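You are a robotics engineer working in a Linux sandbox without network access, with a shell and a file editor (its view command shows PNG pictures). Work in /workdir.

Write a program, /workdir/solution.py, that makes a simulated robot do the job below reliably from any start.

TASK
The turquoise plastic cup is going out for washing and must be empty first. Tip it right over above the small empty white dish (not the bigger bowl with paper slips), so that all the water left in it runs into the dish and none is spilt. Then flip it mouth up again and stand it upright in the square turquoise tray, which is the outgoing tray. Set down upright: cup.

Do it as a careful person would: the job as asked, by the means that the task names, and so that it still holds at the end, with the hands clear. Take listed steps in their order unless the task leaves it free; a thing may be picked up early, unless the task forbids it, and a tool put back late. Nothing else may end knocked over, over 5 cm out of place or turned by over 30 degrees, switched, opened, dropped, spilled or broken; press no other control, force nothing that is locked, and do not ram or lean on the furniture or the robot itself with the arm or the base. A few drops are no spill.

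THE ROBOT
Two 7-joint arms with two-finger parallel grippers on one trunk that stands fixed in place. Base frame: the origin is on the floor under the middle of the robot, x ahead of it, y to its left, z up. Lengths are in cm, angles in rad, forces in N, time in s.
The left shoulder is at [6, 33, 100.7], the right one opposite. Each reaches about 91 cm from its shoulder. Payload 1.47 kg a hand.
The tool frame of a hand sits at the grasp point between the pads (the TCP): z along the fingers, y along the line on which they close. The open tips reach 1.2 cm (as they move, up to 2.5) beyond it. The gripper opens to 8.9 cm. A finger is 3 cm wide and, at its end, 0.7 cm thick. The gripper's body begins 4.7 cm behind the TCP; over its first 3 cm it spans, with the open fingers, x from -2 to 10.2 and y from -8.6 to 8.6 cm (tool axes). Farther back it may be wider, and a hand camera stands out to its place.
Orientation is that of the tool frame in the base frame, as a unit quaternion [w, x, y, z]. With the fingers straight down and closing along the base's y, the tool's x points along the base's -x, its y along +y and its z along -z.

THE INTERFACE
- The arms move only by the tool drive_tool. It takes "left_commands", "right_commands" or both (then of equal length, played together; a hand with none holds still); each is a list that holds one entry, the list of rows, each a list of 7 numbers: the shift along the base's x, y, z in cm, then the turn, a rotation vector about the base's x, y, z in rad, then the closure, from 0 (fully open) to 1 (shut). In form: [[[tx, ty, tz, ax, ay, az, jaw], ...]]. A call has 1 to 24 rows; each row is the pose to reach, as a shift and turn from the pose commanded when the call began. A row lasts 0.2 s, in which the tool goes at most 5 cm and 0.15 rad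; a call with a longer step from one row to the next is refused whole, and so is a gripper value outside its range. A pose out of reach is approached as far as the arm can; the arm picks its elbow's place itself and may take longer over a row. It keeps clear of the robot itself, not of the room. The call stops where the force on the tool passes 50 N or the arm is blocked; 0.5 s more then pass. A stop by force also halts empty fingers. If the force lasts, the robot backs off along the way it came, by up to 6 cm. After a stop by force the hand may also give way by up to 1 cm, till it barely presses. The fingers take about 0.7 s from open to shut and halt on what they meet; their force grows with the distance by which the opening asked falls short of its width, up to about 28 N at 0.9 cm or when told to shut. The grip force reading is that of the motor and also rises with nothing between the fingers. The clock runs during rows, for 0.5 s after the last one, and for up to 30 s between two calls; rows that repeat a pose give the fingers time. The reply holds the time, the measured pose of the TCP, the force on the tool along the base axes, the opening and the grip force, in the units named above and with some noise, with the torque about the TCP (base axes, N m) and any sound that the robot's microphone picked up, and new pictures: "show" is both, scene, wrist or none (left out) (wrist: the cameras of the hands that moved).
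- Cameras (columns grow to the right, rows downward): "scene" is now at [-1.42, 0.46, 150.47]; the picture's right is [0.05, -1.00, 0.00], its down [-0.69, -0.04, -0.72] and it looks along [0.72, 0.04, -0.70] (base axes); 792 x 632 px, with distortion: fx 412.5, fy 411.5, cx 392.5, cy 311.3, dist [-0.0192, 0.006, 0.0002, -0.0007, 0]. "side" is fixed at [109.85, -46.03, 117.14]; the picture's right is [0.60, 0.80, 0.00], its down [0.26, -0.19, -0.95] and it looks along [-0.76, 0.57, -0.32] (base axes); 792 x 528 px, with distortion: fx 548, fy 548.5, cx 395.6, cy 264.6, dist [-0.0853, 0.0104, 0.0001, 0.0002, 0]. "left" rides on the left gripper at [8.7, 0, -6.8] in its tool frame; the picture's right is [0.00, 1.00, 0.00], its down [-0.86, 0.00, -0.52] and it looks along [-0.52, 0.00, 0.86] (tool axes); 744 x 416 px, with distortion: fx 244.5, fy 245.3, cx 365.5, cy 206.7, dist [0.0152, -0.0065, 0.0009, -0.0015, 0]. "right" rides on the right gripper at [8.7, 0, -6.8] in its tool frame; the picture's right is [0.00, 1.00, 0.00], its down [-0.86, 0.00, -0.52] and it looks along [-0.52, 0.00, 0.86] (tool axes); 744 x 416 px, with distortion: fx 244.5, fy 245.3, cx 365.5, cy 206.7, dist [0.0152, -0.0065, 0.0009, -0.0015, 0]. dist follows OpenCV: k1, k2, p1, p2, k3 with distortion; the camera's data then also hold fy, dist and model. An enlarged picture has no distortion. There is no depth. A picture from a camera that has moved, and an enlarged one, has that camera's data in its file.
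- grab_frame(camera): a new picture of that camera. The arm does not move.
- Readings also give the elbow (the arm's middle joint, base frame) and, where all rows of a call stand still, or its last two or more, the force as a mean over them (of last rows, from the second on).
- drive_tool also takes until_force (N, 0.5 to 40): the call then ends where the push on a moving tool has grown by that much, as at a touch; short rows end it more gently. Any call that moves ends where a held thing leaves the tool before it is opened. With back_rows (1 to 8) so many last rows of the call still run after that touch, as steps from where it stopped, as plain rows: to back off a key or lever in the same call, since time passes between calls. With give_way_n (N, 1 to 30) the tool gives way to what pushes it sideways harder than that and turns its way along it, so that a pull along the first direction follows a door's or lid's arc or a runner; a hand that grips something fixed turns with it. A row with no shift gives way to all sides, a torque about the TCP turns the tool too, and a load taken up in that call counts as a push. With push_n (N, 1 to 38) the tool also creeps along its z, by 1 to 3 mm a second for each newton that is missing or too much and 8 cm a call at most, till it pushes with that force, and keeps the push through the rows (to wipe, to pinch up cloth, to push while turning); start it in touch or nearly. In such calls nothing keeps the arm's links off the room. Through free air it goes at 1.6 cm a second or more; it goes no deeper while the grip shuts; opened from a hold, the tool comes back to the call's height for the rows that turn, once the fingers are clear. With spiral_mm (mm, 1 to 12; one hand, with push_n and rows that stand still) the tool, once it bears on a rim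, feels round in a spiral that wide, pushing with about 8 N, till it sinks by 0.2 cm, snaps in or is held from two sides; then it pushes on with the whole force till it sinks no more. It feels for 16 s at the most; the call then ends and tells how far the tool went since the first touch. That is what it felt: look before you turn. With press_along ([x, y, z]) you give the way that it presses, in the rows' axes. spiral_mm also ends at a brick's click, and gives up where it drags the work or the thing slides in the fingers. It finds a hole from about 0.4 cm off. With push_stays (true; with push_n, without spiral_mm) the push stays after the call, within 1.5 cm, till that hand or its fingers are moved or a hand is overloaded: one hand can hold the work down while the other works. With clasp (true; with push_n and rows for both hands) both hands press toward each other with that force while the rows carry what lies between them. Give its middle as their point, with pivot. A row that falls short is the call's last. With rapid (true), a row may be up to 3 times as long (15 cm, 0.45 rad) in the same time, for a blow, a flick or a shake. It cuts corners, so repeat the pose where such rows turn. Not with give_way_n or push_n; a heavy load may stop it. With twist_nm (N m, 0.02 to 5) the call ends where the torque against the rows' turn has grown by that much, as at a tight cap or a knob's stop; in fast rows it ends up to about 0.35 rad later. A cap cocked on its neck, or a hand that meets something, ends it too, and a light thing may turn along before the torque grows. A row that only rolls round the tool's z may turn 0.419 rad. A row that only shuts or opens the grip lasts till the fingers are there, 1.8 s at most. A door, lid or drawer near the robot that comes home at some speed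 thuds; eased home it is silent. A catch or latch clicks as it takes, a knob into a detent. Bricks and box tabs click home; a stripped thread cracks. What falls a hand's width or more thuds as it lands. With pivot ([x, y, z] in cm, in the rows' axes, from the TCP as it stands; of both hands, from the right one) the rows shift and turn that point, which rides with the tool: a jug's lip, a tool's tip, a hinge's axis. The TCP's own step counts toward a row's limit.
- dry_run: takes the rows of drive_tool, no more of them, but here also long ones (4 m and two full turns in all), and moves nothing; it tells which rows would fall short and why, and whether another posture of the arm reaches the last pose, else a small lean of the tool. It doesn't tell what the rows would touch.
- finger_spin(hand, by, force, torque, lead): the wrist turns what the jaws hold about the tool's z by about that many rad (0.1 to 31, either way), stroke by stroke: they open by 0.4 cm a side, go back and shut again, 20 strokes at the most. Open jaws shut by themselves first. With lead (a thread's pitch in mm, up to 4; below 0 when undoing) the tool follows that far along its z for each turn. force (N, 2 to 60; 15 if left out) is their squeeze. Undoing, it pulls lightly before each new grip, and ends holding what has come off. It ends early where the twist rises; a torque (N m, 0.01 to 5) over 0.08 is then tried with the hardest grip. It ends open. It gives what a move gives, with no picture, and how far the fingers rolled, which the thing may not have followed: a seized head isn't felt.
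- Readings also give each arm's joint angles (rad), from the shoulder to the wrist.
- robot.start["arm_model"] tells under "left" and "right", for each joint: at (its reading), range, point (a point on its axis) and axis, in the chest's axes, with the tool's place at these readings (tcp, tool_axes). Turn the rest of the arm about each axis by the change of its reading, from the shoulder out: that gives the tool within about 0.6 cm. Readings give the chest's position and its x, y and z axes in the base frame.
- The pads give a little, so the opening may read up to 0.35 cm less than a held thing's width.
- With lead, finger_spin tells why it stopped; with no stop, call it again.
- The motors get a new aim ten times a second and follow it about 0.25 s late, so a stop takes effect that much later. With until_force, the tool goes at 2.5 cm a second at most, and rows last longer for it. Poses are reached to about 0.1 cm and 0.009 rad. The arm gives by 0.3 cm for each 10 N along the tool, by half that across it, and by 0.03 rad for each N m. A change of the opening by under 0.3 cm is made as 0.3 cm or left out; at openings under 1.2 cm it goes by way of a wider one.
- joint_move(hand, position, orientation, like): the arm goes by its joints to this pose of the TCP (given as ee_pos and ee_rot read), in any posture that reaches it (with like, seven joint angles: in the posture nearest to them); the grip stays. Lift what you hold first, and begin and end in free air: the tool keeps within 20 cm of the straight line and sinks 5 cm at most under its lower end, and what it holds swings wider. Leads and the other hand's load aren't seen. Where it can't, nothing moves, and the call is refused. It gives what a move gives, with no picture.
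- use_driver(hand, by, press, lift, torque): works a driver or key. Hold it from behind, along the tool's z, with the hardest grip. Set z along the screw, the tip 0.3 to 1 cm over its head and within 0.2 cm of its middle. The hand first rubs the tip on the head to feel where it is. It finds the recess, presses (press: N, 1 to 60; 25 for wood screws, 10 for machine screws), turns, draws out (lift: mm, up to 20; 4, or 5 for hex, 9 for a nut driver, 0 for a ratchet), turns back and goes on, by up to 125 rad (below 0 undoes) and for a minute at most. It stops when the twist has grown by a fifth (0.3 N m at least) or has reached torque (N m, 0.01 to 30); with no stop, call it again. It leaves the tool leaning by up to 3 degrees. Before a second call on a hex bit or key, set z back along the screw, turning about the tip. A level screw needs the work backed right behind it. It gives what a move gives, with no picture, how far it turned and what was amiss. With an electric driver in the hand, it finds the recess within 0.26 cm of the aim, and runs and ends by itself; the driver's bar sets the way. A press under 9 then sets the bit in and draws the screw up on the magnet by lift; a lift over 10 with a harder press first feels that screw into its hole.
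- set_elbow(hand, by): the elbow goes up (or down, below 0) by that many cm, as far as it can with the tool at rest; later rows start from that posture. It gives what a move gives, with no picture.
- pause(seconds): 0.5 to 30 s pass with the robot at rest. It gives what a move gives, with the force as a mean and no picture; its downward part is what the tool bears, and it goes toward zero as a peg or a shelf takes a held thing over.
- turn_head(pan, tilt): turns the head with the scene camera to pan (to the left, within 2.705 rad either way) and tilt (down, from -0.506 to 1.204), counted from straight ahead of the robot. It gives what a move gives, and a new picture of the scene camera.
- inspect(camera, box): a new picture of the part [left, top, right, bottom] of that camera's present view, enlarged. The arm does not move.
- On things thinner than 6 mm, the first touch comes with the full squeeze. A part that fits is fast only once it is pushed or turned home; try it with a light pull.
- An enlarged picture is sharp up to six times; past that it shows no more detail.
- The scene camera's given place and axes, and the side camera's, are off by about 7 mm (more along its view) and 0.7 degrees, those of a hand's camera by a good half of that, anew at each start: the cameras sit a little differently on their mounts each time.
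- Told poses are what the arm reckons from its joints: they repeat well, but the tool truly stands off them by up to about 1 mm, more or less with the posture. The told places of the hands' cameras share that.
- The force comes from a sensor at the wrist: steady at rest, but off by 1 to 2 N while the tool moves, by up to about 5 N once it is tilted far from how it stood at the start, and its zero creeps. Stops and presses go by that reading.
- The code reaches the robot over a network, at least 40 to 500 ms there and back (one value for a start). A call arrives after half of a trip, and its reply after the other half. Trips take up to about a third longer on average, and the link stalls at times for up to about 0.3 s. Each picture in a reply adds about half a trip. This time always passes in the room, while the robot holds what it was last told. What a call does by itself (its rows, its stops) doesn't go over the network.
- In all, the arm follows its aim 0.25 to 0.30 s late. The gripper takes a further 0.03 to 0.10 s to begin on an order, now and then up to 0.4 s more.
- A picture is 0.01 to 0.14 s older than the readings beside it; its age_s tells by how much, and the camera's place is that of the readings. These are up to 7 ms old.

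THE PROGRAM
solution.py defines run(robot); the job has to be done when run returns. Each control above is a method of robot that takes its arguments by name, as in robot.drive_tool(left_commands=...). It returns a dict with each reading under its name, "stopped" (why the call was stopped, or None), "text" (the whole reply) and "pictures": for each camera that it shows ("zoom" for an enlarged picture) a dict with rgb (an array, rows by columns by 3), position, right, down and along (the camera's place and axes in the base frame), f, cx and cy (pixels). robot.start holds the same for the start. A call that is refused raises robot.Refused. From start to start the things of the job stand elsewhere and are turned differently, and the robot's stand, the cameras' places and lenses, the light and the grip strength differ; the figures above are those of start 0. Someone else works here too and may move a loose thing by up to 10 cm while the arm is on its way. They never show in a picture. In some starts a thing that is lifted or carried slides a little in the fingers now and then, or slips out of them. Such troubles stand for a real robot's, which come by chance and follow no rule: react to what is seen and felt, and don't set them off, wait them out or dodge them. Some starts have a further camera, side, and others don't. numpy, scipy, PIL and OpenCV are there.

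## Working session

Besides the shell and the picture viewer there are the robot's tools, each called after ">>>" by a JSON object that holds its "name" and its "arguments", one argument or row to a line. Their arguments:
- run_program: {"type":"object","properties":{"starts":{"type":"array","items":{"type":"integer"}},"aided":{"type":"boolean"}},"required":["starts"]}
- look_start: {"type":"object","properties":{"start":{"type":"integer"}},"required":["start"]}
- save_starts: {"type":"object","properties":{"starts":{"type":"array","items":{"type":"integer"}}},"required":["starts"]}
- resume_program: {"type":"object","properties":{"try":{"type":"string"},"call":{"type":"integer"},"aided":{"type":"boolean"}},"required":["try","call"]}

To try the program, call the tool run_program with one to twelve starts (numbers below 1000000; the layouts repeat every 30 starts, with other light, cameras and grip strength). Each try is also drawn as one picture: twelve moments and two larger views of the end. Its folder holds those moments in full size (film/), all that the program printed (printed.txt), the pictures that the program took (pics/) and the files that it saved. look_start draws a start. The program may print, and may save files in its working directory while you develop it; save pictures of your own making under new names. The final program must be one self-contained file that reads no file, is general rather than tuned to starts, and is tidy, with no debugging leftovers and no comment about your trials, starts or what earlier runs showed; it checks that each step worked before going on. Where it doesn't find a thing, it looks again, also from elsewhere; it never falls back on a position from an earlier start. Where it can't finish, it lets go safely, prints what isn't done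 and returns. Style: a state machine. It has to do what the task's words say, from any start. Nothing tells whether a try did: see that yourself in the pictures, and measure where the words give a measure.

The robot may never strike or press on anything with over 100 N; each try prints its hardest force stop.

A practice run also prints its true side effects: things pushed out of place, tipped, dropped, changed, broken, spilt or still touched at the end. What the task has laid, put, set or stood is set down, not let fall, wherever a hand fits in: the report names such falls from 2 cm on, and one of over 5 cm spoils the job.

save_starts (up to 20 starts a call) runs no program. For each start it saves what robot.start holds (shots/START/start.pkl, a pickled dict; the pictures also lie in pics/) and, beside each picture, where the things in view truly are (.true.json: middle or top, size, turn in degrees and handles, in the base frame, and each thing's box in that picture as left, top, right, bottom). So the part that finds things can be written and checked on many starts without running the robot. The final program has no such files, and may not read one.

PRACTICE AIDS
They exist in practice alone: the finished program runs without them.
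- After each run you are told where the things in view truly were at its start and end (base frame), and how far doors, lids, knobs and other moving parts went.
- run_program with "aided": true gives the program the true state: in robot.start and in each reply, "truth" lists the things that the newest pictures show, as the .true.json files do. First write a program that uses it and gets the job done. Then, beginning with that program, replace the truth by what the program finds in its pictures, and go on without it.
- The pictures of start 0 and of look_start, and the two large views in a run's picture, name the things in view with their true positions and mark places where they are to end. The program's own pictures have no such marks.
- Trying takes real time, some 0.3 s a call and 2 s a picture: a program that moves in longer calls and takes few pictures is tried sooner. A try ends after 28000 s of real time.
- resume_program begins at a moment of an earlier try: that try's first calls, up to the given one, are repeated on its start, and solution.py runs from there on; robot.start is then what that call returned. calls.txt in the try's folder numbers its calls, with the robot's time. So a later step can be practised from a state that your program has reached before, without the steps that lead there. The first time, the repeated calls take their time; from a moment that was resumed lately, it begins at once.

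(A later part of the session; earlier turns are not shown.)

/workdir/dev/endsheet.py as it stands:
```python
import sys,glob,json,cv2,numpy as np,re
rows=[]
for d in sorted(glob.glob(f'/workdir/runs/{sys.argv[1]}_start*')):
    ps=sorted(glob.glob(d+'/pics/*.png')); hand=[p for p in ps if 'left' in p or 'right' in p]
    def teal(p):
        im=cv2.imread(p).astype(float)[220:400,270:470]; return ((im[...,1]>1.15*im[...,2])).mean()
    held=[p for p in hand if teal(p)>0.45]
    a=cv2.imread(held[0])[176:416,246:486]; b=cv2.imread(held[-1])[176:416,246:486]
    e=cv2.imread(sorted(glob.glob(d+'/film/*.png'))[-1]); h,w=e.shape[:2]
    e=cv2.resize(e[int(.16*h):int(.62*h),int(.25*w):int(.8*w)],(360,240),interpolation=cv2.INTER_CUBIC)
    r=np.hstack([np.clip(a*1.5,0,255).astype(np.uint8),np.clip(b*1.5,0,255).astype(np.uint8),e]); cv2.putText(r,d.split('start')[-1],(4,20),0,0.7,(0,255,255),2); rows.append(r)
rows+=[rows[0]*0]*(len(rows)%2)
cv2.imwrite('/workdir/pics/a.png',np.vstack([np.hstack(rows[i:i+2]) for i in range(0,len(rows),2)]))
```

View /workdir/pics/a.png

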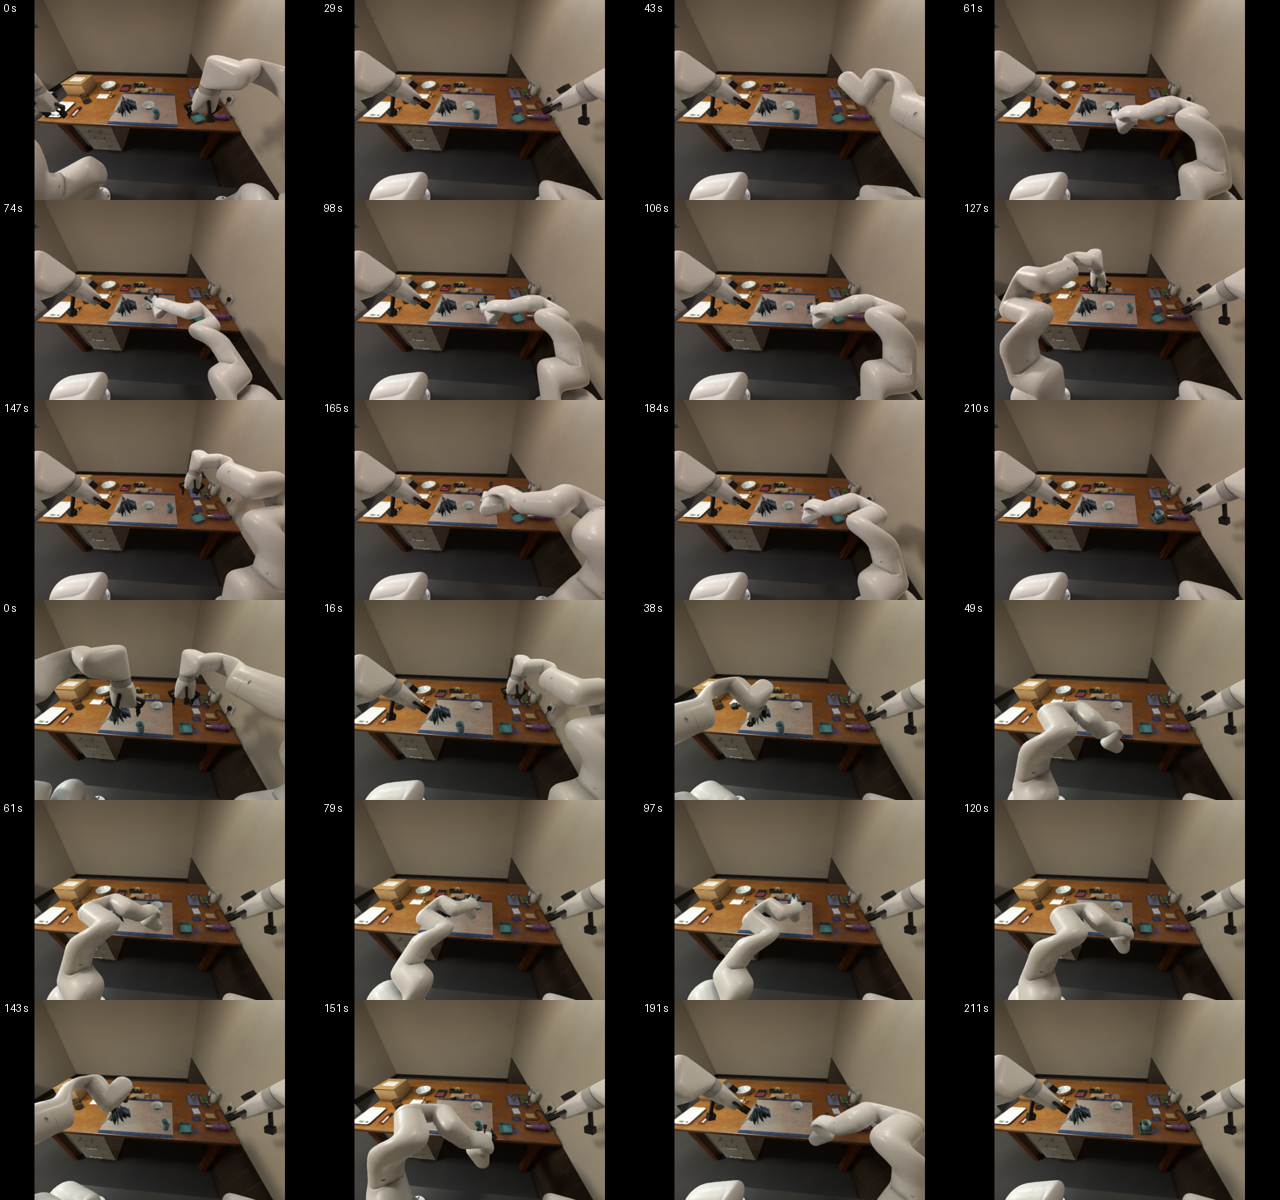

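>>> {"name": "run_program", "arguments": {
  "starts": [1820,1851,1882,1913,1944,1975,2006,2037,2068,2099]
}}

```text
start 1820: the program ran to its end; ended at 130 s after 52 calls; force stops 0; side effects: none; picture: runs/023_start1820/film.png
truly, at the start (base frame, cm): brush water cup middle [56.3, 18.7, 79.9], turned 63.0 degrees; white sorting dish middle [85.8, 19.0, 77.4], turned 64.0 degrees; scrap tray top [60.1, -14.9, 75.4], turned -155.0 degrees; scrap tray middle [60.1, -14.9, 76.5], turned -155.0 degrees; purple tasselled tag middle [61.0, 40.5, 83.2], turned -90.0 degrees; teal album cover middle [58.0, 44.2, 81.8], turned to -0.0 degrees (shut 0.0, open 150.0); winter mini album middle [61.6, 43.3, 82.1], turned -90.0 degrees; pocket album page middle [61.1, 40.0, 80.7], turned to 0.0 degrees (shut 0.0, open 120.0); lilac vellum scrap middle [53.6, 39.3, 75.6], its own corners [[51.5, 41.3, 75.6], [52.9, 38.4, 75.6], [55.5, 36.7, 75.6], [54.4, 40.7, 75.6]], 100% lying open; blue album back cover middle [65.7, 36.8, 81.4], turned to 0.0 degrees (shut 0.0, open 120.0); pale blue album page middle [64.4, 39.6, 81.3], turned to 0.0 degrees (shut 0.0, open 120.0); thick yarn strands middle [66.1, 44.5, 84.8], turned to -0.0 degrees (shut 0.0, open 170.0); silver yarn wrap middle [68.0, 43.9, 86.0], turned to 0.0 degrees (shut 0.0, open 170.0)
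truly, at the end (base frame, cm): brush water cup middle [59.5, -14.8, 79.7], turned 10.0 degrees; white sorting dish middle [85.8, 19.0, 77.4], turned 64.0 degrees; scrap tray top [60.1, -14.9, 75.4], turned -155.0 degrees; purple tasselled tag middle [61.0, 40.5, 83.2], turned -90.0 degrees; teal album cover middle [58.0, 44.2, 81.8], turned to -0.0 degrees (shut 0.0, open 150.0); winter mini album middle [61.6, 43.3, 82.1], turned -90.0 degrees; pocket album page middle [61.1, 40.0, 80.7], turned to 0.0 degrees (shut 0.0, open 120.0)
truly, parts that move: teal album cover turns from 0 (shut) to 150 (open) degrees: -0 at the start, -0 to -0 on the way, -0 at the end; pocket album page turns from 0 (shut) to 120 (open) degrees: 0 at the start, 0 to 0 on the way, 0 at the end; blue album back cover turns from 0 (shut) to 120 (open) degrees: 0 at the start, 0 to 0 on the way, 0 at the end; pale blue album page turns from 0 (shut) to 120 (open) degrees: 0 at the start, 0 to 0 on the way, 0 at the end; thick yarn strands turns from 0 (shut) to 170 (open) degrees: -0 at the start, -0 to -0 on the way, -0 at the end; silver yarn wrap turns from 0 (shut) to 170 (open) degrees: 0 at the start, 0 to 0 on the way, 0 at the end; upper yarn knot turns from 0 (shut) to 190 (open) degrees: 0 at the start, 0 to 0 on the way, 0 at the end; long yarn tassel turns from 0 (shut) to 190 (open) degrees: -0 at the start, -0 to -0 on the way, -0 at the end
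Done: the cup is empty and stands in the tray.

start 1851: the program ran to its end; ended at 109 s after 51 calls; force stops 0; side effects: none; picture: runs/023_start1851/film.png
truly, at the start (base frame, cm): brush water cup middle [55.1, 14.5, 79.9], turned 164.0 degrees; white sorting dish middle [88.9, 17.1, 77.4], turned 108.0 degrees; scrap tray top [63.9, -28.4, 75.4], turned -3.0 degrees
truly, at the end (base frame, cm): brush water cup middle [63.6, -28.7, 79.7], turned 91.0 degrees; white sorting dish middle [88.9, 17.1, 77.4], turned 108.0 degrees; scrap tray top [63.9, -28.4, 75.4], turned -3.0 degrees; teal album cover middle [63.0, 39.2, 81.8], turned to -0.0 degrees (shut 0.0, open 150.0)
truly, parts that move: blue album back cover turns from 0 (shut) to 120 (open) degrees: 0 at the start, 0 to 0 on the way, 0 at the end; pale blue album page turns from 0 (shut) to 120 (open) degrees: 0 at the start, 0 to 0 on the way, 0 at the end; pocket album page turns from 0 (shut) to 120 (open) degrees: 0 at the start, 0 to 0 on the way, 0 at the end; silver yarn wrap turns from 0 (shut) to 170 (open) degrees: 0 at the start, 0 to 0 on the way, 0 at the end; thick yarn strands turns from 0 (shut) to 170 (open) degrees: -0 at the start, -0 to -0 on the way, -0 at the end; teal album cover turns from 0 (shut) to 150 (open) degrees: -0 at the start, -0 to -0 on the way, -0 at the end; upper yarn knot turns from 0 (shut) to 190 (open) degrees: 0 at the start, 0 to 0 on the way, 0 at the end; long yarn tassel turns from 0 (shut) to 190 (open) degrees: -0 at the start, -0 to -0 on the way, -0 at the end
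Done: the cup is empty and stands in the tray.

start 1882: the program ran to its end; ended at 114 s after 51 calls; force stops 0; side effects: none; picture: runs/023_start1882/film.png
truly, at the start (base frame, cm): brush water cup middle [54.9, 14.7, 79.9], turned -54.0 degrees; white sorting dish middle [72.5, 22.0, 77.4], turned -131.0 degrees; scrap tray top [55.1, -19.1, 75.4], turned 132.0 degrees; purple tasselled tag middle [61.0, 40.5, 83.2], turned -90.0 degrees; teal album cover middle [58.0, 44.2, 81.8], turned to -0.0 degrees (shut 0.0, open 150.0); scrap tray middle [55.1, -19.1, 76.5], turned 132.0 degrees; winter mini album middle [61.6, 43.3, 82.1], turned -90.0 degrees; pocket album page middle [61.1, 40.0, 80.7], turned to 0.0 degrees (shut 0.0, open 120.0); lilac vellum scrap middle [53.6, 39.3, 75.6], its own corners [[51.5, 41.3, 75.6], [52.9, 38.4, 75.6], [55.5, 36.7, 75.6], [54.4, 40.7, 75.6]], 100% lying open; blue album back cover middle [65.7, 36.8, 81.4], turned to 0.0 degrees (shut 0.0, open 120.0); pale blue album page middle [64.4, 39.6, 81.3], turned to 0.0 degrees (shut 0.0, open 120.0); thick yarn strands middle [66.1, 44.5, 84.8], turned to -0.0 degrees (shut 0.0, open 170.0); silver yarn wrap middle [68.0, 43.9, 86.0], turned to 0.0 degrees (shut 0.0, open 170.0); upper yarn knot middle [69.0, 45.6, 86.0], turned to 0.0 degrees (shut 0.0, open 190.0); round album tag middle [60.6, 47.9, 80.2], turned to 0.0 degrees (shut 0.0, open 150.0); long yarn tassel middle [68.1, 43.3, 83.0], turned to -0.0 degrees (shut 0.0, open 190.0)
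truly, at the end (base frame, cm): brush water cup middle [55.0, -19.3, 79.7], turned -109.0 degrees; white sorting dish middle [72.5, 22.0, 77.4], turned -131.0 degrees; scrap tray top [55.1, -19.1, 75.4], turned 132.0 degrees; purple tasselled tag middle [61.0, 40.5, 83.2], turned -90.0 degrees; teal album cover middle [58.0, 44.2, 81.8], turned to -0.0 degrees (shut 0.0, open 150.0); winter mini album middle [61.6, 43.3, 82.1], turned -90.0 degrees; pocket album page middle [61.1, 40.0, 80.7], turned to 0.0 degrees (shut 0.0, open 120.0)
truly, parts that move: teal album cover turns from 0 (shut) to 150 (open) degrees: -0 at the start, -0 to -0 on the way, -0 at the end; pocket album page turns from 0 (shut) to 120 (open) degrees: 0 at the start, 0 to 0 on the way, 0 at the end; blue album back cover turns from 0 (shut) to 120 (open) degrees: 0 at the start, 0 to 0 on the way, 0 at the end; pale blue album page turns from 0 (shut) to 120 (open) degrees: 0 at the start, 0 to 0 on the way, 0 at the end; thick yarn strands turns from 0 (shut) to 170 (open) degrees: -0 at the start, -0 to -0 on the way, -0 at the end; silver yarn wrap turns from 0 (shut) to 170 (open) degrees: 0 at the start, 0 to 0 on the way, 0 at the end; upper yarn knot turns from 0 (shut) to 190 (open) degrees: 0 at the start, 0 to 0 on the way, 0 at the end; round album tag turns from 0 (shut) to 150 (open) degrees: 0 at the start, 0 to 0 on the way, 0 at the end
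Done: the cup is empty and stands in the tray.

start 1913: the program ran to its end; ended at 122 s after 55 calls; force stops 0; side effects: none; picture: runs/023_start1913/film.png
truly, at the start (base frame, cm): brush water cup middle [76.8, 9.0, 79.9], turned 103.0 degrees; white sorting dish middle [84.5, 23.9, 77.4], turned -43.0 degrees; scrap tray top [69.8, -21.1, 75.4], turned -51.0 degrees
truly, at the end (base frame, cm): brush water cup middle [69.5, -21.2, 79.7], turned 80.0 degrees; white sorting dish middle [84.5, 23.9, 77.4], turned -43.0 degrees; scrap tray top [69.8, -21.1, 75.4], turned -51.0 degrees; teal album cover middle [63.0, 39.2, 81.8], turned to -0.0 degrees (shut 0.0, open 150.0)
truly, parts that move: blue album back cover turns from 0 (shut) to 120 (open) degrees: 0 at the start, 0 to 0 on the way, 0 at the end; pale blue album page turns from 0 (shut) to 120 (open) degrees: 0 at the start, 0 to 0 on the way, 0 at the end; pocket album page turns from 0 (shut) to 120 (open) degrees: 0 at the start, 0 to 0 on the way, 0 at the end; silver yarn wrap turns from 0 (shut) to 170 (open) degrees: 0 at the start, 0 to 0 on the way, 0 at the end; thick yarn strands turns from 0 (shut) to 170 (open) degrees: -0 at the start, -0 to -0 on the way, -0 at the end; teal album cover turns from 0 (shut) to 150 (open) degrees: -0 at the start, -0 to -0 on the way, -0 at the end; upper yarn knot turns from 0 (shut) to 190 (open) degrees: 0 at the start, 0 to 0 on the way, 0 at the end; long yarn tassel turns from 0 (shut) to 190 (open) degrees: -0 at the start, -0 to -0 on the way, -0 at the end
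Done: the cup is empty and stands in the tray.

start 1944: the program ran to its end; ended at 120 s after 50 calls; force stops 0; side effects: none; picture: runs/023_start1944/film.png
truly, at the start (base frame, cm): brush water cup middle [59.6, 0.1, 79.9], turned -63.0 degrees; white sorting dish middle [82.0, 13.7, 77.4], turned 143.0 degrees; scrap tray top [55.8, -19.7, 75.4], turned 37.0 degrees; scrap tray middle [55.8, -19.7, 76.5], turned 37.0 degrees
truly, at the end (base frame, cm): brush water cup middle [55.1, -19.4, 79.7], turned -78.0 degrees; white sorting dish middle [82.0, 13.7, 77.4], turned 143.0 degrees; scrap tray top [55.8, -19.7, 75.4], turned 37.0 degrees; teal album cover middle [58.0, 39.2, 81.8], turned to -0.0 degrees (shut 0.0, open 150.0); purple tasselled tag middle [61.0, 35.5, 83.2], turned -90.0 degrees; winter mini album middle [61.6, 38.3, 82.1], turned -90.0 degrees; pocket album page middle [61.1, 35.0, 80.7], turned to 0.0 degrees (shut 0.0, open 120.0); thick yarn strands middle [66.1, 39.5, 84.8], turned to -0.0 degrees (shut 0.0, open 170.0); silver yarn wrap middle [68.0, 38.9, 86.0], turned to 0.0 degrees (shut 0.0, open 170.0); lilac vellum scrap middle [53.6, 34.3, 75.6], its own corners [[51.5, 36.3, 75.6], [52.9, 33.4, 75.6], [55.5, 31.7, 75.6], [54.4, 35.7, 75.6]], 100% lying open
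truly, parts that move: blue album back cover turns from 0 (shut) to 120 (open) degrees: 0 at the start, 0 to 0 on the way, 0 at the end; silver yarn wrap turns from 0 (shut) to 170 (open) degrees: 0 at the start, 0 to 0 on the way, 0 at the end; pale blue album page turns from 0 (shut) to 120 (open) degrees: 0 at the start, 0 to 0 on the way, 0 at the end; thick yarn strands turns from 0 (shut) to 170 (open) degrees: -0 at the start, -0 to -0 on the way, -0 at the end; pocket album page turns from 0 (shut) to 120 (open) degrees: 0 at the start, 0 to 0 on the way, 0 at the end; upper yarn knot turns from 0 (shut) to 190 (open) degrees: 0 at the start, 0 to 0 on the way, 0 at the end; long yarn tassel turns from 0 (shut) to 190 (open) degrees: -0 at the start, -0 to -0 on the way, -0 at the end; teal album cover turns from 0 (shut) to 150 (open) degrees: -0 at the start, -0 to -0 on the way, -0 at the end
Done: the cup is empty and stands in the tray.

start 1975: the program ran to its end; ended at 168 s after 71 calls; force stops 0; side effects: none; picture: runs/023_start1975/film.png
truly, at the start (base frame, cm): brush water cup middle [62.5, 11.5, 79.9], turned -119.0 degrees; white sorting dish middle [74.6, 2.1, 77.4], turned 90.0 degrees; scrap tray top [71.7, -13.9, 75.4], turned 114.0 degrees; purple tasselled tag middle [61.0, 40.5, 83.2], turned -90.0 degrees; teal album cover middle [58.0, 44.2, 81.8], turned to -0.0 degrees (shut 0.0, open 150.0); pocket album page middle [61.1, 40.0, 80.7], turned to 0.0 degrees (shut 0.0, open 120.0); lilac vellum scrap middle [53.6, 39.3, 75.6], its own corners [[51.5, 41.3, 75.6], [52.9, 38.4, 75.6], [55.5, 36.7, 75.6], [54.4, 40.7, 75.6]], 100% lying open; winter mini album middle [61.6, 43.3, 82.1], turned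 -90.0 degrees; blue album back cover middle [65.7, 36.8, 81.4], turned to 0.0 degrees (shut 0.0, open 120.0); pale blue album page middle [64.4, 39.6, 81.3], turned to 0.0 degrees (shut 0.0, open 120.0); thick yarn strands middle [66.1, 44.5, 84.8], turned to -0.0 degrees (shut 0.0, open 170.0); silver yarn wrap middle [68.0, 43.9, 86.0], turned to 0.0 degrees (shut 0.0, open 170.0); round album tag middle [60.6, 47.9, 80.2], turned to 0.0 degrees (shut 0.0, open 150.0); long yarn tassel middle [68.1, 43.3, 83.0], turned to -0.0 degrees (shut 0.0, open 190.0); upper yarn knot middle [69.0, 45.6, 86.0], turned to 0.0 degrees (shut 0.0, open 190.0); sheer ribbon end middle [70.9, 46.6, 83.5], its own corners [[70.8, 46.4, 85.6], [72.0, 47.1, 81.8], [70.9, 46.7, 81.5], [69.8, 46.2, 85.2]], 20% lying open
truly, at the end (base frame, cm): brush water cup middle [72.0, -14.1, 79.7], turned -145.0 degrees; white sorting dish middle [74.6, 2.1, 77.4], turned 90.0 degrees; scrap tray top [71.7, -13.9, 75.4], turned 114.0 degrees; purple tasselled tag middle [61.0, 40.5, 83.2], turned -90.0 degrees; teal album cover middle [58.0, 44.2, 81.8], turned to -0.0 degrees (shut 0.0, open 150.0); winter mini album middle [61.6, 43.3, 82.1], turned -90.0 degrees; pocket album page middle [61.1, 40.0, 80.7], turned to 0.0 degrees (shut 0.0, open 120.0)
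truly, parts that move: teal album cover turns from 0 (shut) to 150 (open) degrees: -0 at the start, -0 to -0 on the way, -0 at the end; pocket album page turns from 0 (shut) to 120 (open) degrees: 0 at the start, 0 to 0 on the way, 0 at the end; blue album back cover turns from 0 (shut) to 120 (open) degrees: 0 at the start, 0 to 0 on the way, 0 at the end; pale blue album page turns from 0 (shut) to 120 (open) degrees: 0 at the start, 0 to 0 on the way, 0 at the end; thick yarn strands turns from 0 (shut) to 170 (open) degrees: -0 at the start, -0 to -0 on the way, -0 at the end; silver yarn wrap turns from 0 (shut) to 170 (open) degrees: 0 at the start, 0 to 0 on the way, 0 at the end; round album tag turns from 0 (shut) to 150 (open) degrees: 0 at the start, 0 to 0 on the way, 0 at the end; long yarn tassel turns from 0 (shut) to 190 (open) degrees: -0 at the start, -0 to -0 on the way, -0 at the end
Done: the cup is empty and stands in the tray.

start 2006: the program ran to its end; ended at 177 s after 85 calls; force stops 0; side effects: none; picture: runs/023_start2006/film.png
truly, at the start (base frame, cm): brush water cup middle [65.7, 0.9, 79.9], turned -123.0 degrees; white sorting dish middle [71.3, 24.3, 77.4], turned -106.0 degrees; scrap tray top [56.4, -27.6, 75.4], turned 99.0 degrees; scrap tray middle [56.4, -27.6, 76.5], turned 99.0 degrees
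truly, at the end (base frame, cm): brush water cup middle [55.8, -27.7, 79.7], turned -167.0 degrees; white sorting dish middle [71.3, 24.3, 77.4], turned -106.0 degrees; scrap tray top [56.4, -27.6, 75.4], turned 99.0 degrees; purple tasselled tag middle [61.0, 40.5, 83.2], turned -90.0 degrees; teal album cover middle [57.9, 44.2, 81.8], turned to -0.0 degrees (shut 0.0, open 150.0); winter mini album middle [61.6, 43.3, 82.1], turned -90.0 degrees; pocket album page middle [61.1, 40.0, 80.7], turned to 0.0 degrees (shut 0.0, open 120.0)
truly, parts that move: blue album back cover turns from 0 (shut) to 120 (open) degrees: 0 at the start, 0 to 0 on the way, 0 at the end; pale blue album page turns from 0 (shut) to 120 (open) degrees: 0 at the start, 0 to 0 on the way, 0 at the end; silver yarn wrap turns from 0 (shut) to 170 (open) degrees: 0 at the start, 0 to 0 on the way, 0 at the end; pocket album page turns from 0 (shut) to 120 (open) degrees: 0 at the start, 0 to 0 on the way, 0 at the end; thick yarn strands turns from 0 (shut) to 170 (open) degrees: -0 at the start, -0 to -0 on the way, -0 at the end; upper yarn knot turns from 0 (shut) to 190 (open) degrees: 0 at the start, 0 to 0 on the way, 0 at the end; long yarn tassel turns from 0 (shut) to 190 (open) degrees: -0 at the start, -0 to -0 on the way, -0 at the end; teal album cover turns from 0 (shut) to 150 (open) degrees: -0 at the start, -0 to -0 on the way, -0 at the end
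Done: the cup is empty and stands in the tray.

start 2037: the program ran to its end; ended at 134 s after 49 calls; force stops 0; side effects: none; picture: runs/023_start2037/film.png
truly, at the start (base frame, cm): brush water cup middle [57.7, 4.8, 79.9], turned 48.0 degrees; white sorting dish middle [81.4, 14.5, 77.4], turned 58.0 degrees; scrap tray top [60.0, -28.4, 75.4], turned -78.0 degrees
truly, at the end (base frame, cm): brush water cup middle [59.8, -28.3, 79.7], turned 3.0 degrees; white sorting dish middle [81.4, 14.5, 77.4], turned 58.0 degrees; scrap tray top [60.0, -28.4, 75.4], turned -78.0 degrees; teal album cover middle [63.0, 39.2, 81.8], turned to -0.0 degrees (shut 0.0, open 150.0)
truly, parts that move: blue album back cover turns from 0 (shut) to 120 (open) degrees: 0 at the start, 0 to 0 on the way, 0 at the end; pale blue album page turns from 0 (shut) to 120 (open) degrees: 0 at the start, 0 to 0 on the way, 0 at the end; pocket album page turns from 0 (shut) to 120 (open) degrees: 0 at the start, 0 to 0 on the way, 0 at the end; silver yarn wrap turns from 0 (shut) to 170 (open) degrees: 0 at the start, 0 to 0 on the way, 0 at the end; thick yarn strands turns from 0 (shut) to 170 (open) degrees: -0 at the start, -0 to -0 on the way, -0 at the end; teal album cover turns from 0 (shut) to 150 (open) degrees: -0 at the start, -0 to -0 on the way, -0 at the end; upper yarn knot turns from 0 (shut) to 190 (open) degrees: 0 at the start, 0 to 0 on the way, 0 at the end; long yarn tassel turns from 0 (shut) to 190 (open) degrees: -0 at the start, -0 to -0 on the way, -0 at the end
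Done: the cup is empty and stands in the tray.

start 2068: the program ran to its end; ended at 127 s after 48 calls; force stops 0; side effects: none; picture: runs/023_start2068/film.png
truly, at the start (base frame, cm): brush water cup middle [61.3, 17.7, 79.9], turned -19.0 degrees; white sorting dish middle [80.9, 3.7, 77.4], turned -7.0 degrees; scrap tray top [76.5, -19.4, 75.4], turned -129.0 degrees
truly, at the end (base frame, cm): brush water cup middle [76.4, -19.2, 79.7], turned -62.0 degrees; white sorting dish middle [80.9, 3.7, 77.4], turned -7.0 degrees; scrap tray top [76.5, -19.4, 75.4], turned -129.0 degrees; teal album cover middle [63.0, 39.2, 81.8], turned to -0.0 degrees (shut 0.0, open 150.0)
truly, parts that move: blue album back cover turns from 0 (shut) to 120 (open) degrees: 0 at the start, 0 to 0 on the way, 0 at the end; pale blue album page turns from 0 (shut) to 120 (open) degrees: 0 at the start, 0 to 0 on the way, 0 at the end; pocket album page turns from 0 (shut) to 120 (open) degrees: 0 at the start, 0 to 0 on the way, 0 at the end; silver yarn wrap turns from 0 (shut) to 170 (open) degrees: 0 at the start, 0 to 0 on the way, 0 at the end; thick yarn strands turns from 0 (shut) to 170 (open) degrees: -0 at the start, -0 to -0 on the way, -0 at the end; teal album cover turns from 0 (shut) to 150 (open) degrees: -0 at the start, -0 to -0 on the way, -0 at the end; upper yarn knot turns from 0 (shut) to 190 (open) degrees: 0 at the start, 0 to 0 on the way, 0 at the end; long yarn tassel turns from 0 (shut) to 190 (open) degrees: -0 at the start, -0 to -0 on the way, -0 at the end
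Done: the cup is empty and stands in the tray.

start 2099: the program ran to its end; ended at 182 s after 79 calls; force stops 0; side effects: none; picture: runs/023_start2099/film.png
truly, at the start (base frame, cm): brush water cup middle [61.7, 7.5, 79.9], turned -105.0 degrees; white sorting dish middle [83.2, -0.4, 77.4], turned 18.0 degrees; scrap tray top [52.1, -29.0, 75.4], turned 171.0 degrees; purple tasselled tag middle [61.0, 35.5, 83.2], turned -90.0 degrees; teal album cover middle [58.0, 39.2, 81.8], turned to -0.0 degrees (shut 0.0, open 150.0); lilac vellum scrap middle [53.6, 34.3, 75.6], its own corners [[51.5, 36.3, 75.6], [52.9, 33.4, 75.6], [55.5, 31.7, 75.6], [54.4, 35.7, 75.6]], 100% lying open; pocket album page middle [61.1, 35.0, 80.7], turned to 0.0 degrees (shut 0.0, open 120.0); winter mini album middle [61.6, 38.3, 82.1], turned -90.0 degrees; scrap tray middle [52.1, -29.0, 76.5], turned 171.0 degrees
truly, at the end (base frame, cm): brush water cup middle [52.1, -29.0, 79.7], turned -158.0 degrees; white sorting dish middle [83.2, -0.4, 77.4], turned 18.0 degrees; scrap tray top [52.1, -29.0, 75.4], turned 171.0 degrees; teal album cover middle [58.0, 39.2, 81.8], turned to -0.0 degrees (shut 0.0, open 150.0); purple tasselled tag middle [61.0, 35.5, 83.2], turned -90.0 degrees; winter mini album middle [61.6, 38.3, 82.1], turned -90.0 degrees; pocket album page middle [61.1, 35.0, 80.7], turned to 0.0 degrees (shut 0.0, open 120.0); scrap tray middle [52.1, -29.0, 76.5], turned 171.0 degrees; thick yarn strands middle [66.1, 39.5, 84.8], turned to -0.0 degrees (shut 0.0, open 170.0); silver yarn wrap middle [68.0, 38.9, 86.0], turned to 0.0 degrees (shut 0.0, open 170.0); lilac vellum scrap middle [53.6, 34.3, 75.6], its own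 corners [[51.5, 36.3, 75.6], [52.9, 33.4, 75.6], [55.5, 31.7, 75.6], [54.4, 35.7, 75.6]], 100% lying open
truly, parts that move: teal album cover turns from 0 (shut) to 150 (open) degrees: -0 at the start, -0 to -0 on the way, -0 at the end; pocket album page turns from 0 (shut) to 120 (open) degrees: 0 at the start, 0 to 0 on the way, 0 at the end; blue album back cover turns from 0 (shut) to 120 (open) degrees: 0 at the start, 0 to 0 on the way, 0 at the end; silver yarn wrap turns from 0 (shut) to 170 (open) degrees: 0 at the start, 0 to 0 on the way, 0 at the end; pale blue album page turns from 0 (shut) to 120 (open) degrees: 0 at the start, 0 to 0 on the way, 0 at the end; thick yarn strands turns from 0 (shut) to 170 (open) degrees: -0 at the start, -0 to -0 on the way, -0 at the end; upper yarn knot turns from 0 (shut) to 190 (open) degrees: 0 at the start, 0 to 0 on the way, 0 at the end; long yarn tassel turns from 0 (shut) to 190 (open) degrees: -0 at the start, -0 to -0 on the way, -0 at the end
Done: the cup is empty and stands in the tray.
```

```bash
cd /workdir; sed -i 's/int(.16\*h):int(.62\*h),int(.25\*w):int(.8\*w)/int(.25*h):int(.8*h),int(.2*w):int(.86*w)/' dev/endsheet.py; python3 dev/endsheet.py 022; mv pics/a.png pics/b.png; python3 dev/endsheet.py 023; for d in runs/02[123]_start*; do echo "$(basename $d) $(awk '{printf "%s", substr($4,1,1)}' $d/calls.txt) $(grep -v '^Done' $d/printed.txt | wc -l)"; done; md5sum solution.py runs/023_start2099/solution.py
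```

```text
021_start1200 ggjjggjjgggjjggdgddgdddgggdggddddpddddggdggddddddjjg 0
021_start1231 ggjjggjjgggjjggdgddgdddggdggddddpdddgggdggddddddjjg 0
021_start1262 ggjjggjjgggjjgggdgddgdddgggdggddddpdddggdggddddddjjg 0
021_start1293 ggjjggjjgggjjggdgddgdddgdggddddpdddggdgggddddddjjg 0
021_start1324 ggjjjggjjgggjjggdgddgdddgddgddddddjjgjgdgddgdddgddgggdgdddddpdddggddggddddddjjg 0
021_start1355 ggjjggjjgggjggdgddgdddgdggddddpdddgdggddddddjjg 0
021_start1386 ggjjggjjgggjjggdgddgdddgdgggdgdddddpdddggddggddddddjjg 0
021_start1417 ggjjggjjgggjjggdgddgdddgdggddddpdddgddgggddddddjjg 0
021_start1448 ggjjggjjgggjjgdgddgdddgdggggdgggdgggdgggdddddpdddggddgggddddddjjg 0
021_start1479 ggjjggjjgggjjggdgddgdddgdggddddpdddggddggddddddjjg 0
022_start1510 ggjjggjjgggjjgdgddgdddgdggddddpdddgggdpdddddjjggjjggjjgggjjggdgddgdddgggdggddddddjjg 2
022_start1541 ggjjggjjgggjjggdgddgdddgdggdddddpdddggdggddddddjjgg 0
022_start1572 ggjjggjjgggjjgdgddgdddggdggddddpdddgdggddddddjjg 0
022_start1603 ggjjggjjgggjgdgddgdddgdggddddpdddgdggddddddjjgg 0
022_start1634 ggjjggjjgggjjggdgddgdddgddggggdggdddddpdddggdgddddddjjgjjggdgggdjjjjggdgddgdddgdggddddddjjg 0
022_start1665 ggjjggjjgggjjgdgddgdddgdgggdgdddddpdddggddggddddddjjgg 0
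022_start1696 ggjjggjjgggjjgdgddgdddgdggdddddpdddgdggddddddjjg 0
022_start1727 ggjjggjjgggjjggdgddgdddggdggddddpdddgggddggddddddjjg 0
022_start1758 ggjjggjjgggjjggdgddgdddgddggddddpdddggddggddddddjjg 0
022_start1789 ggjjggjjgggjjgdgddgdddgdggddddpdddggdggddddddjjg 0
023_start1820 ggjjggjjgggjjggdgddgdddgdgdggddddpdddggddggddddddjjg 0
023_start1851 ggjjggjjgggjjggdgddgdddgddggddddpdddggddggddddddjjg 0
023_start1882 ggjjggjjgggjjggdgddgdddgdggddddpdddgggddggddddddjjg 0
023_start1913 ggjjggjjgggjjggdgddgdddgdgggdgdddddpdddggddgggddddddjjg 0
023_start1944 ggjjggjjgggjjggdgddgdddgdggddddpdddggddggddddddjjg 0
023_start1975 ggjjggjjgggjjgdgddgdddgdggddddpddddgdgddddddjjgjjgdgddgdddgdggddddddjjg 0
023_start2006 ggjjggjjgggjjggdgddgddddgdggggdggdddddpdddgggdgddddddjjggjjggdgddgddddggdgggddddddjjg 0
023_start2037 ggjjggjjgggjjgdgddgdddgdggddddpdddggddggddddddjjg 0
023_start2068 ggjjggjjgggjjgdgddgdddgdggddddpdddggdggddddddjjg 0
023_start2099 ggjjggjjgggjgdgddgdddgdggddddpddddgddggggdgddddddjjgjjggdgddgdddggdgggddddddjjg 0
8f16186c805b49e778c29e52f011d493  solution.py
8f16186c805b49e778c29e52f011d493  runs/023_start2099/solution.py
```

View /workdir/pics/b.png

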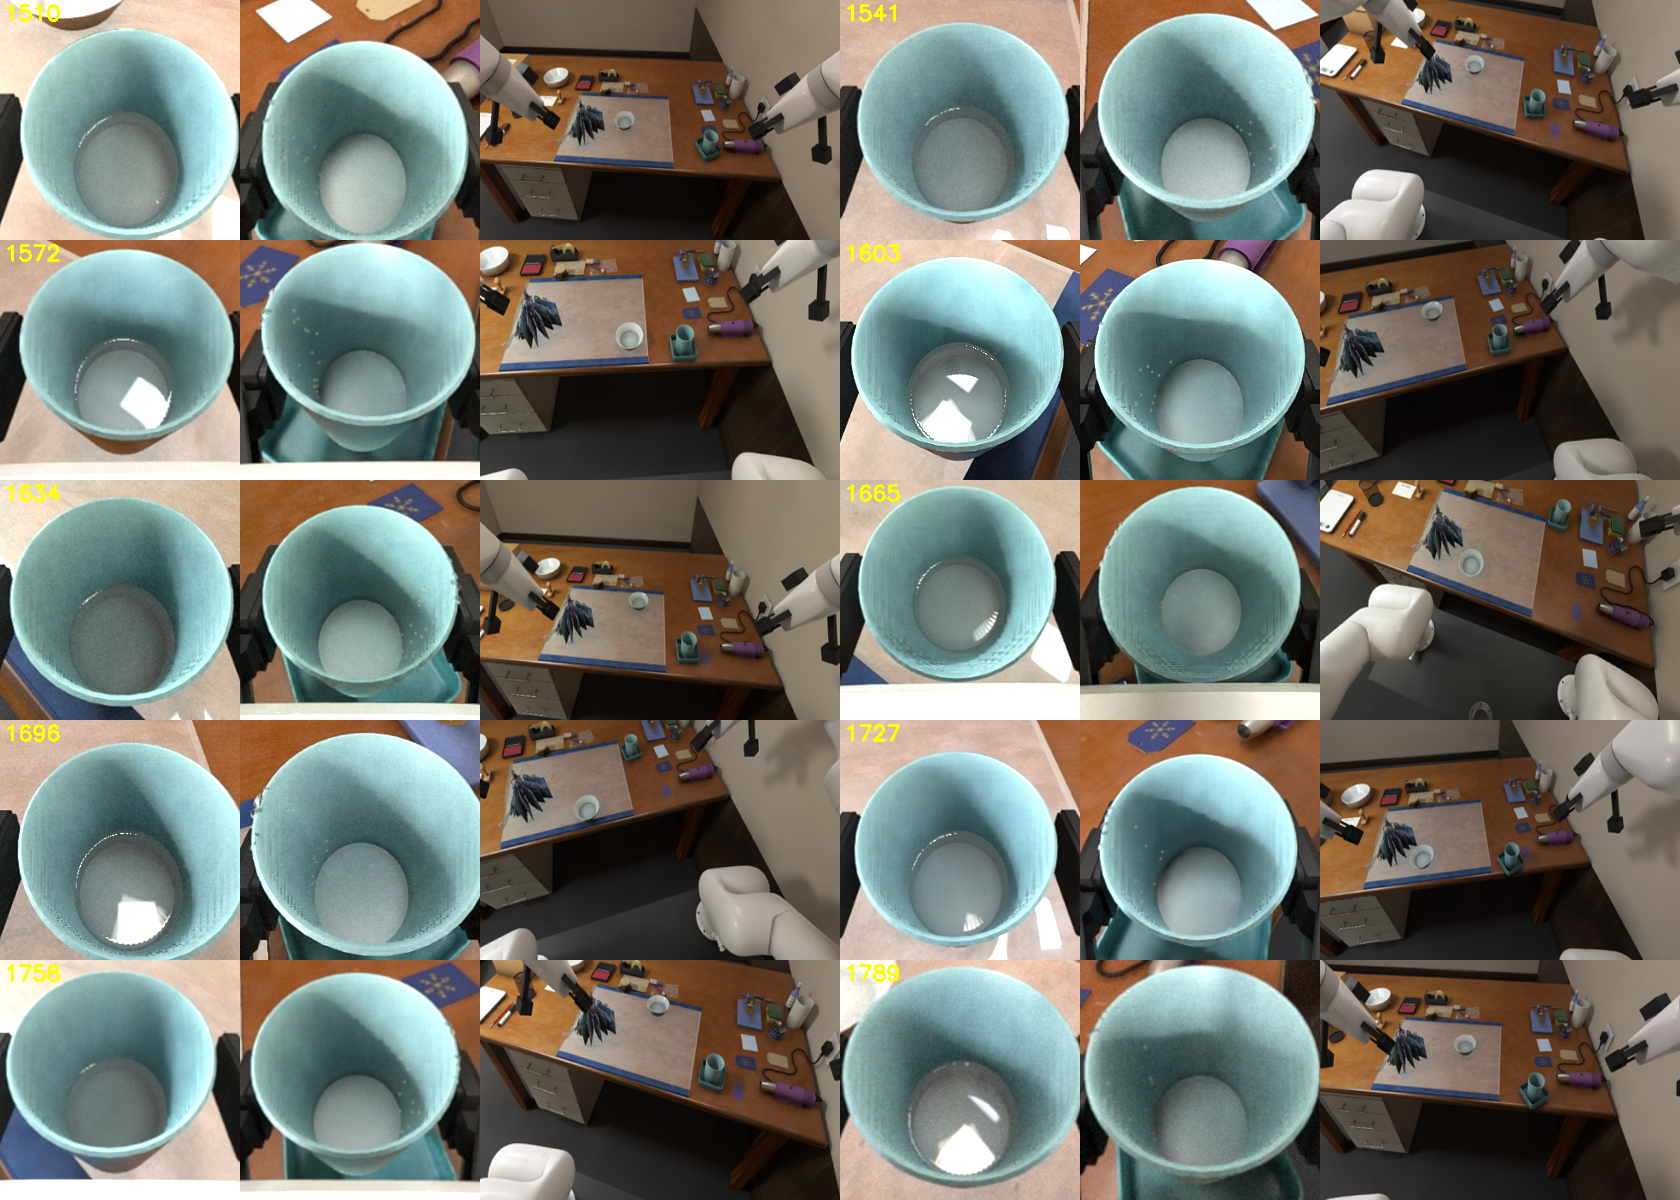

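View /workdir/pics/a.png

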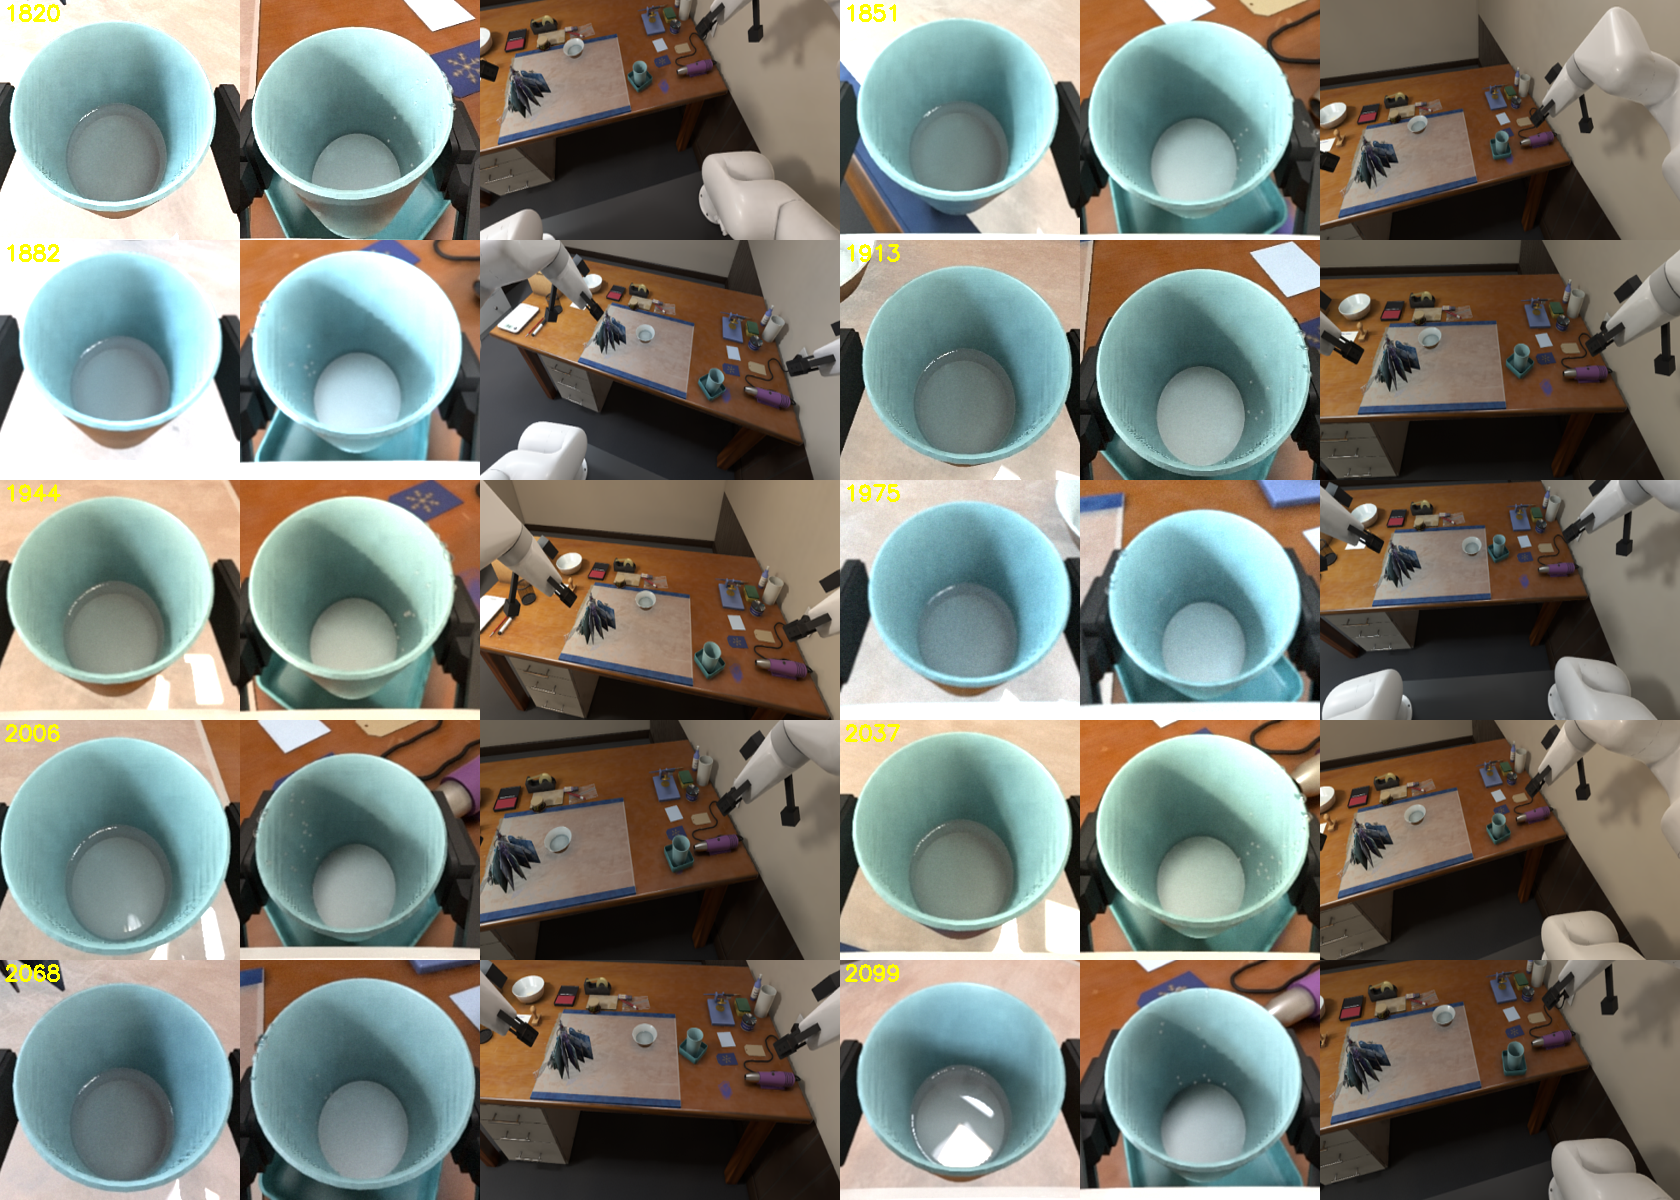

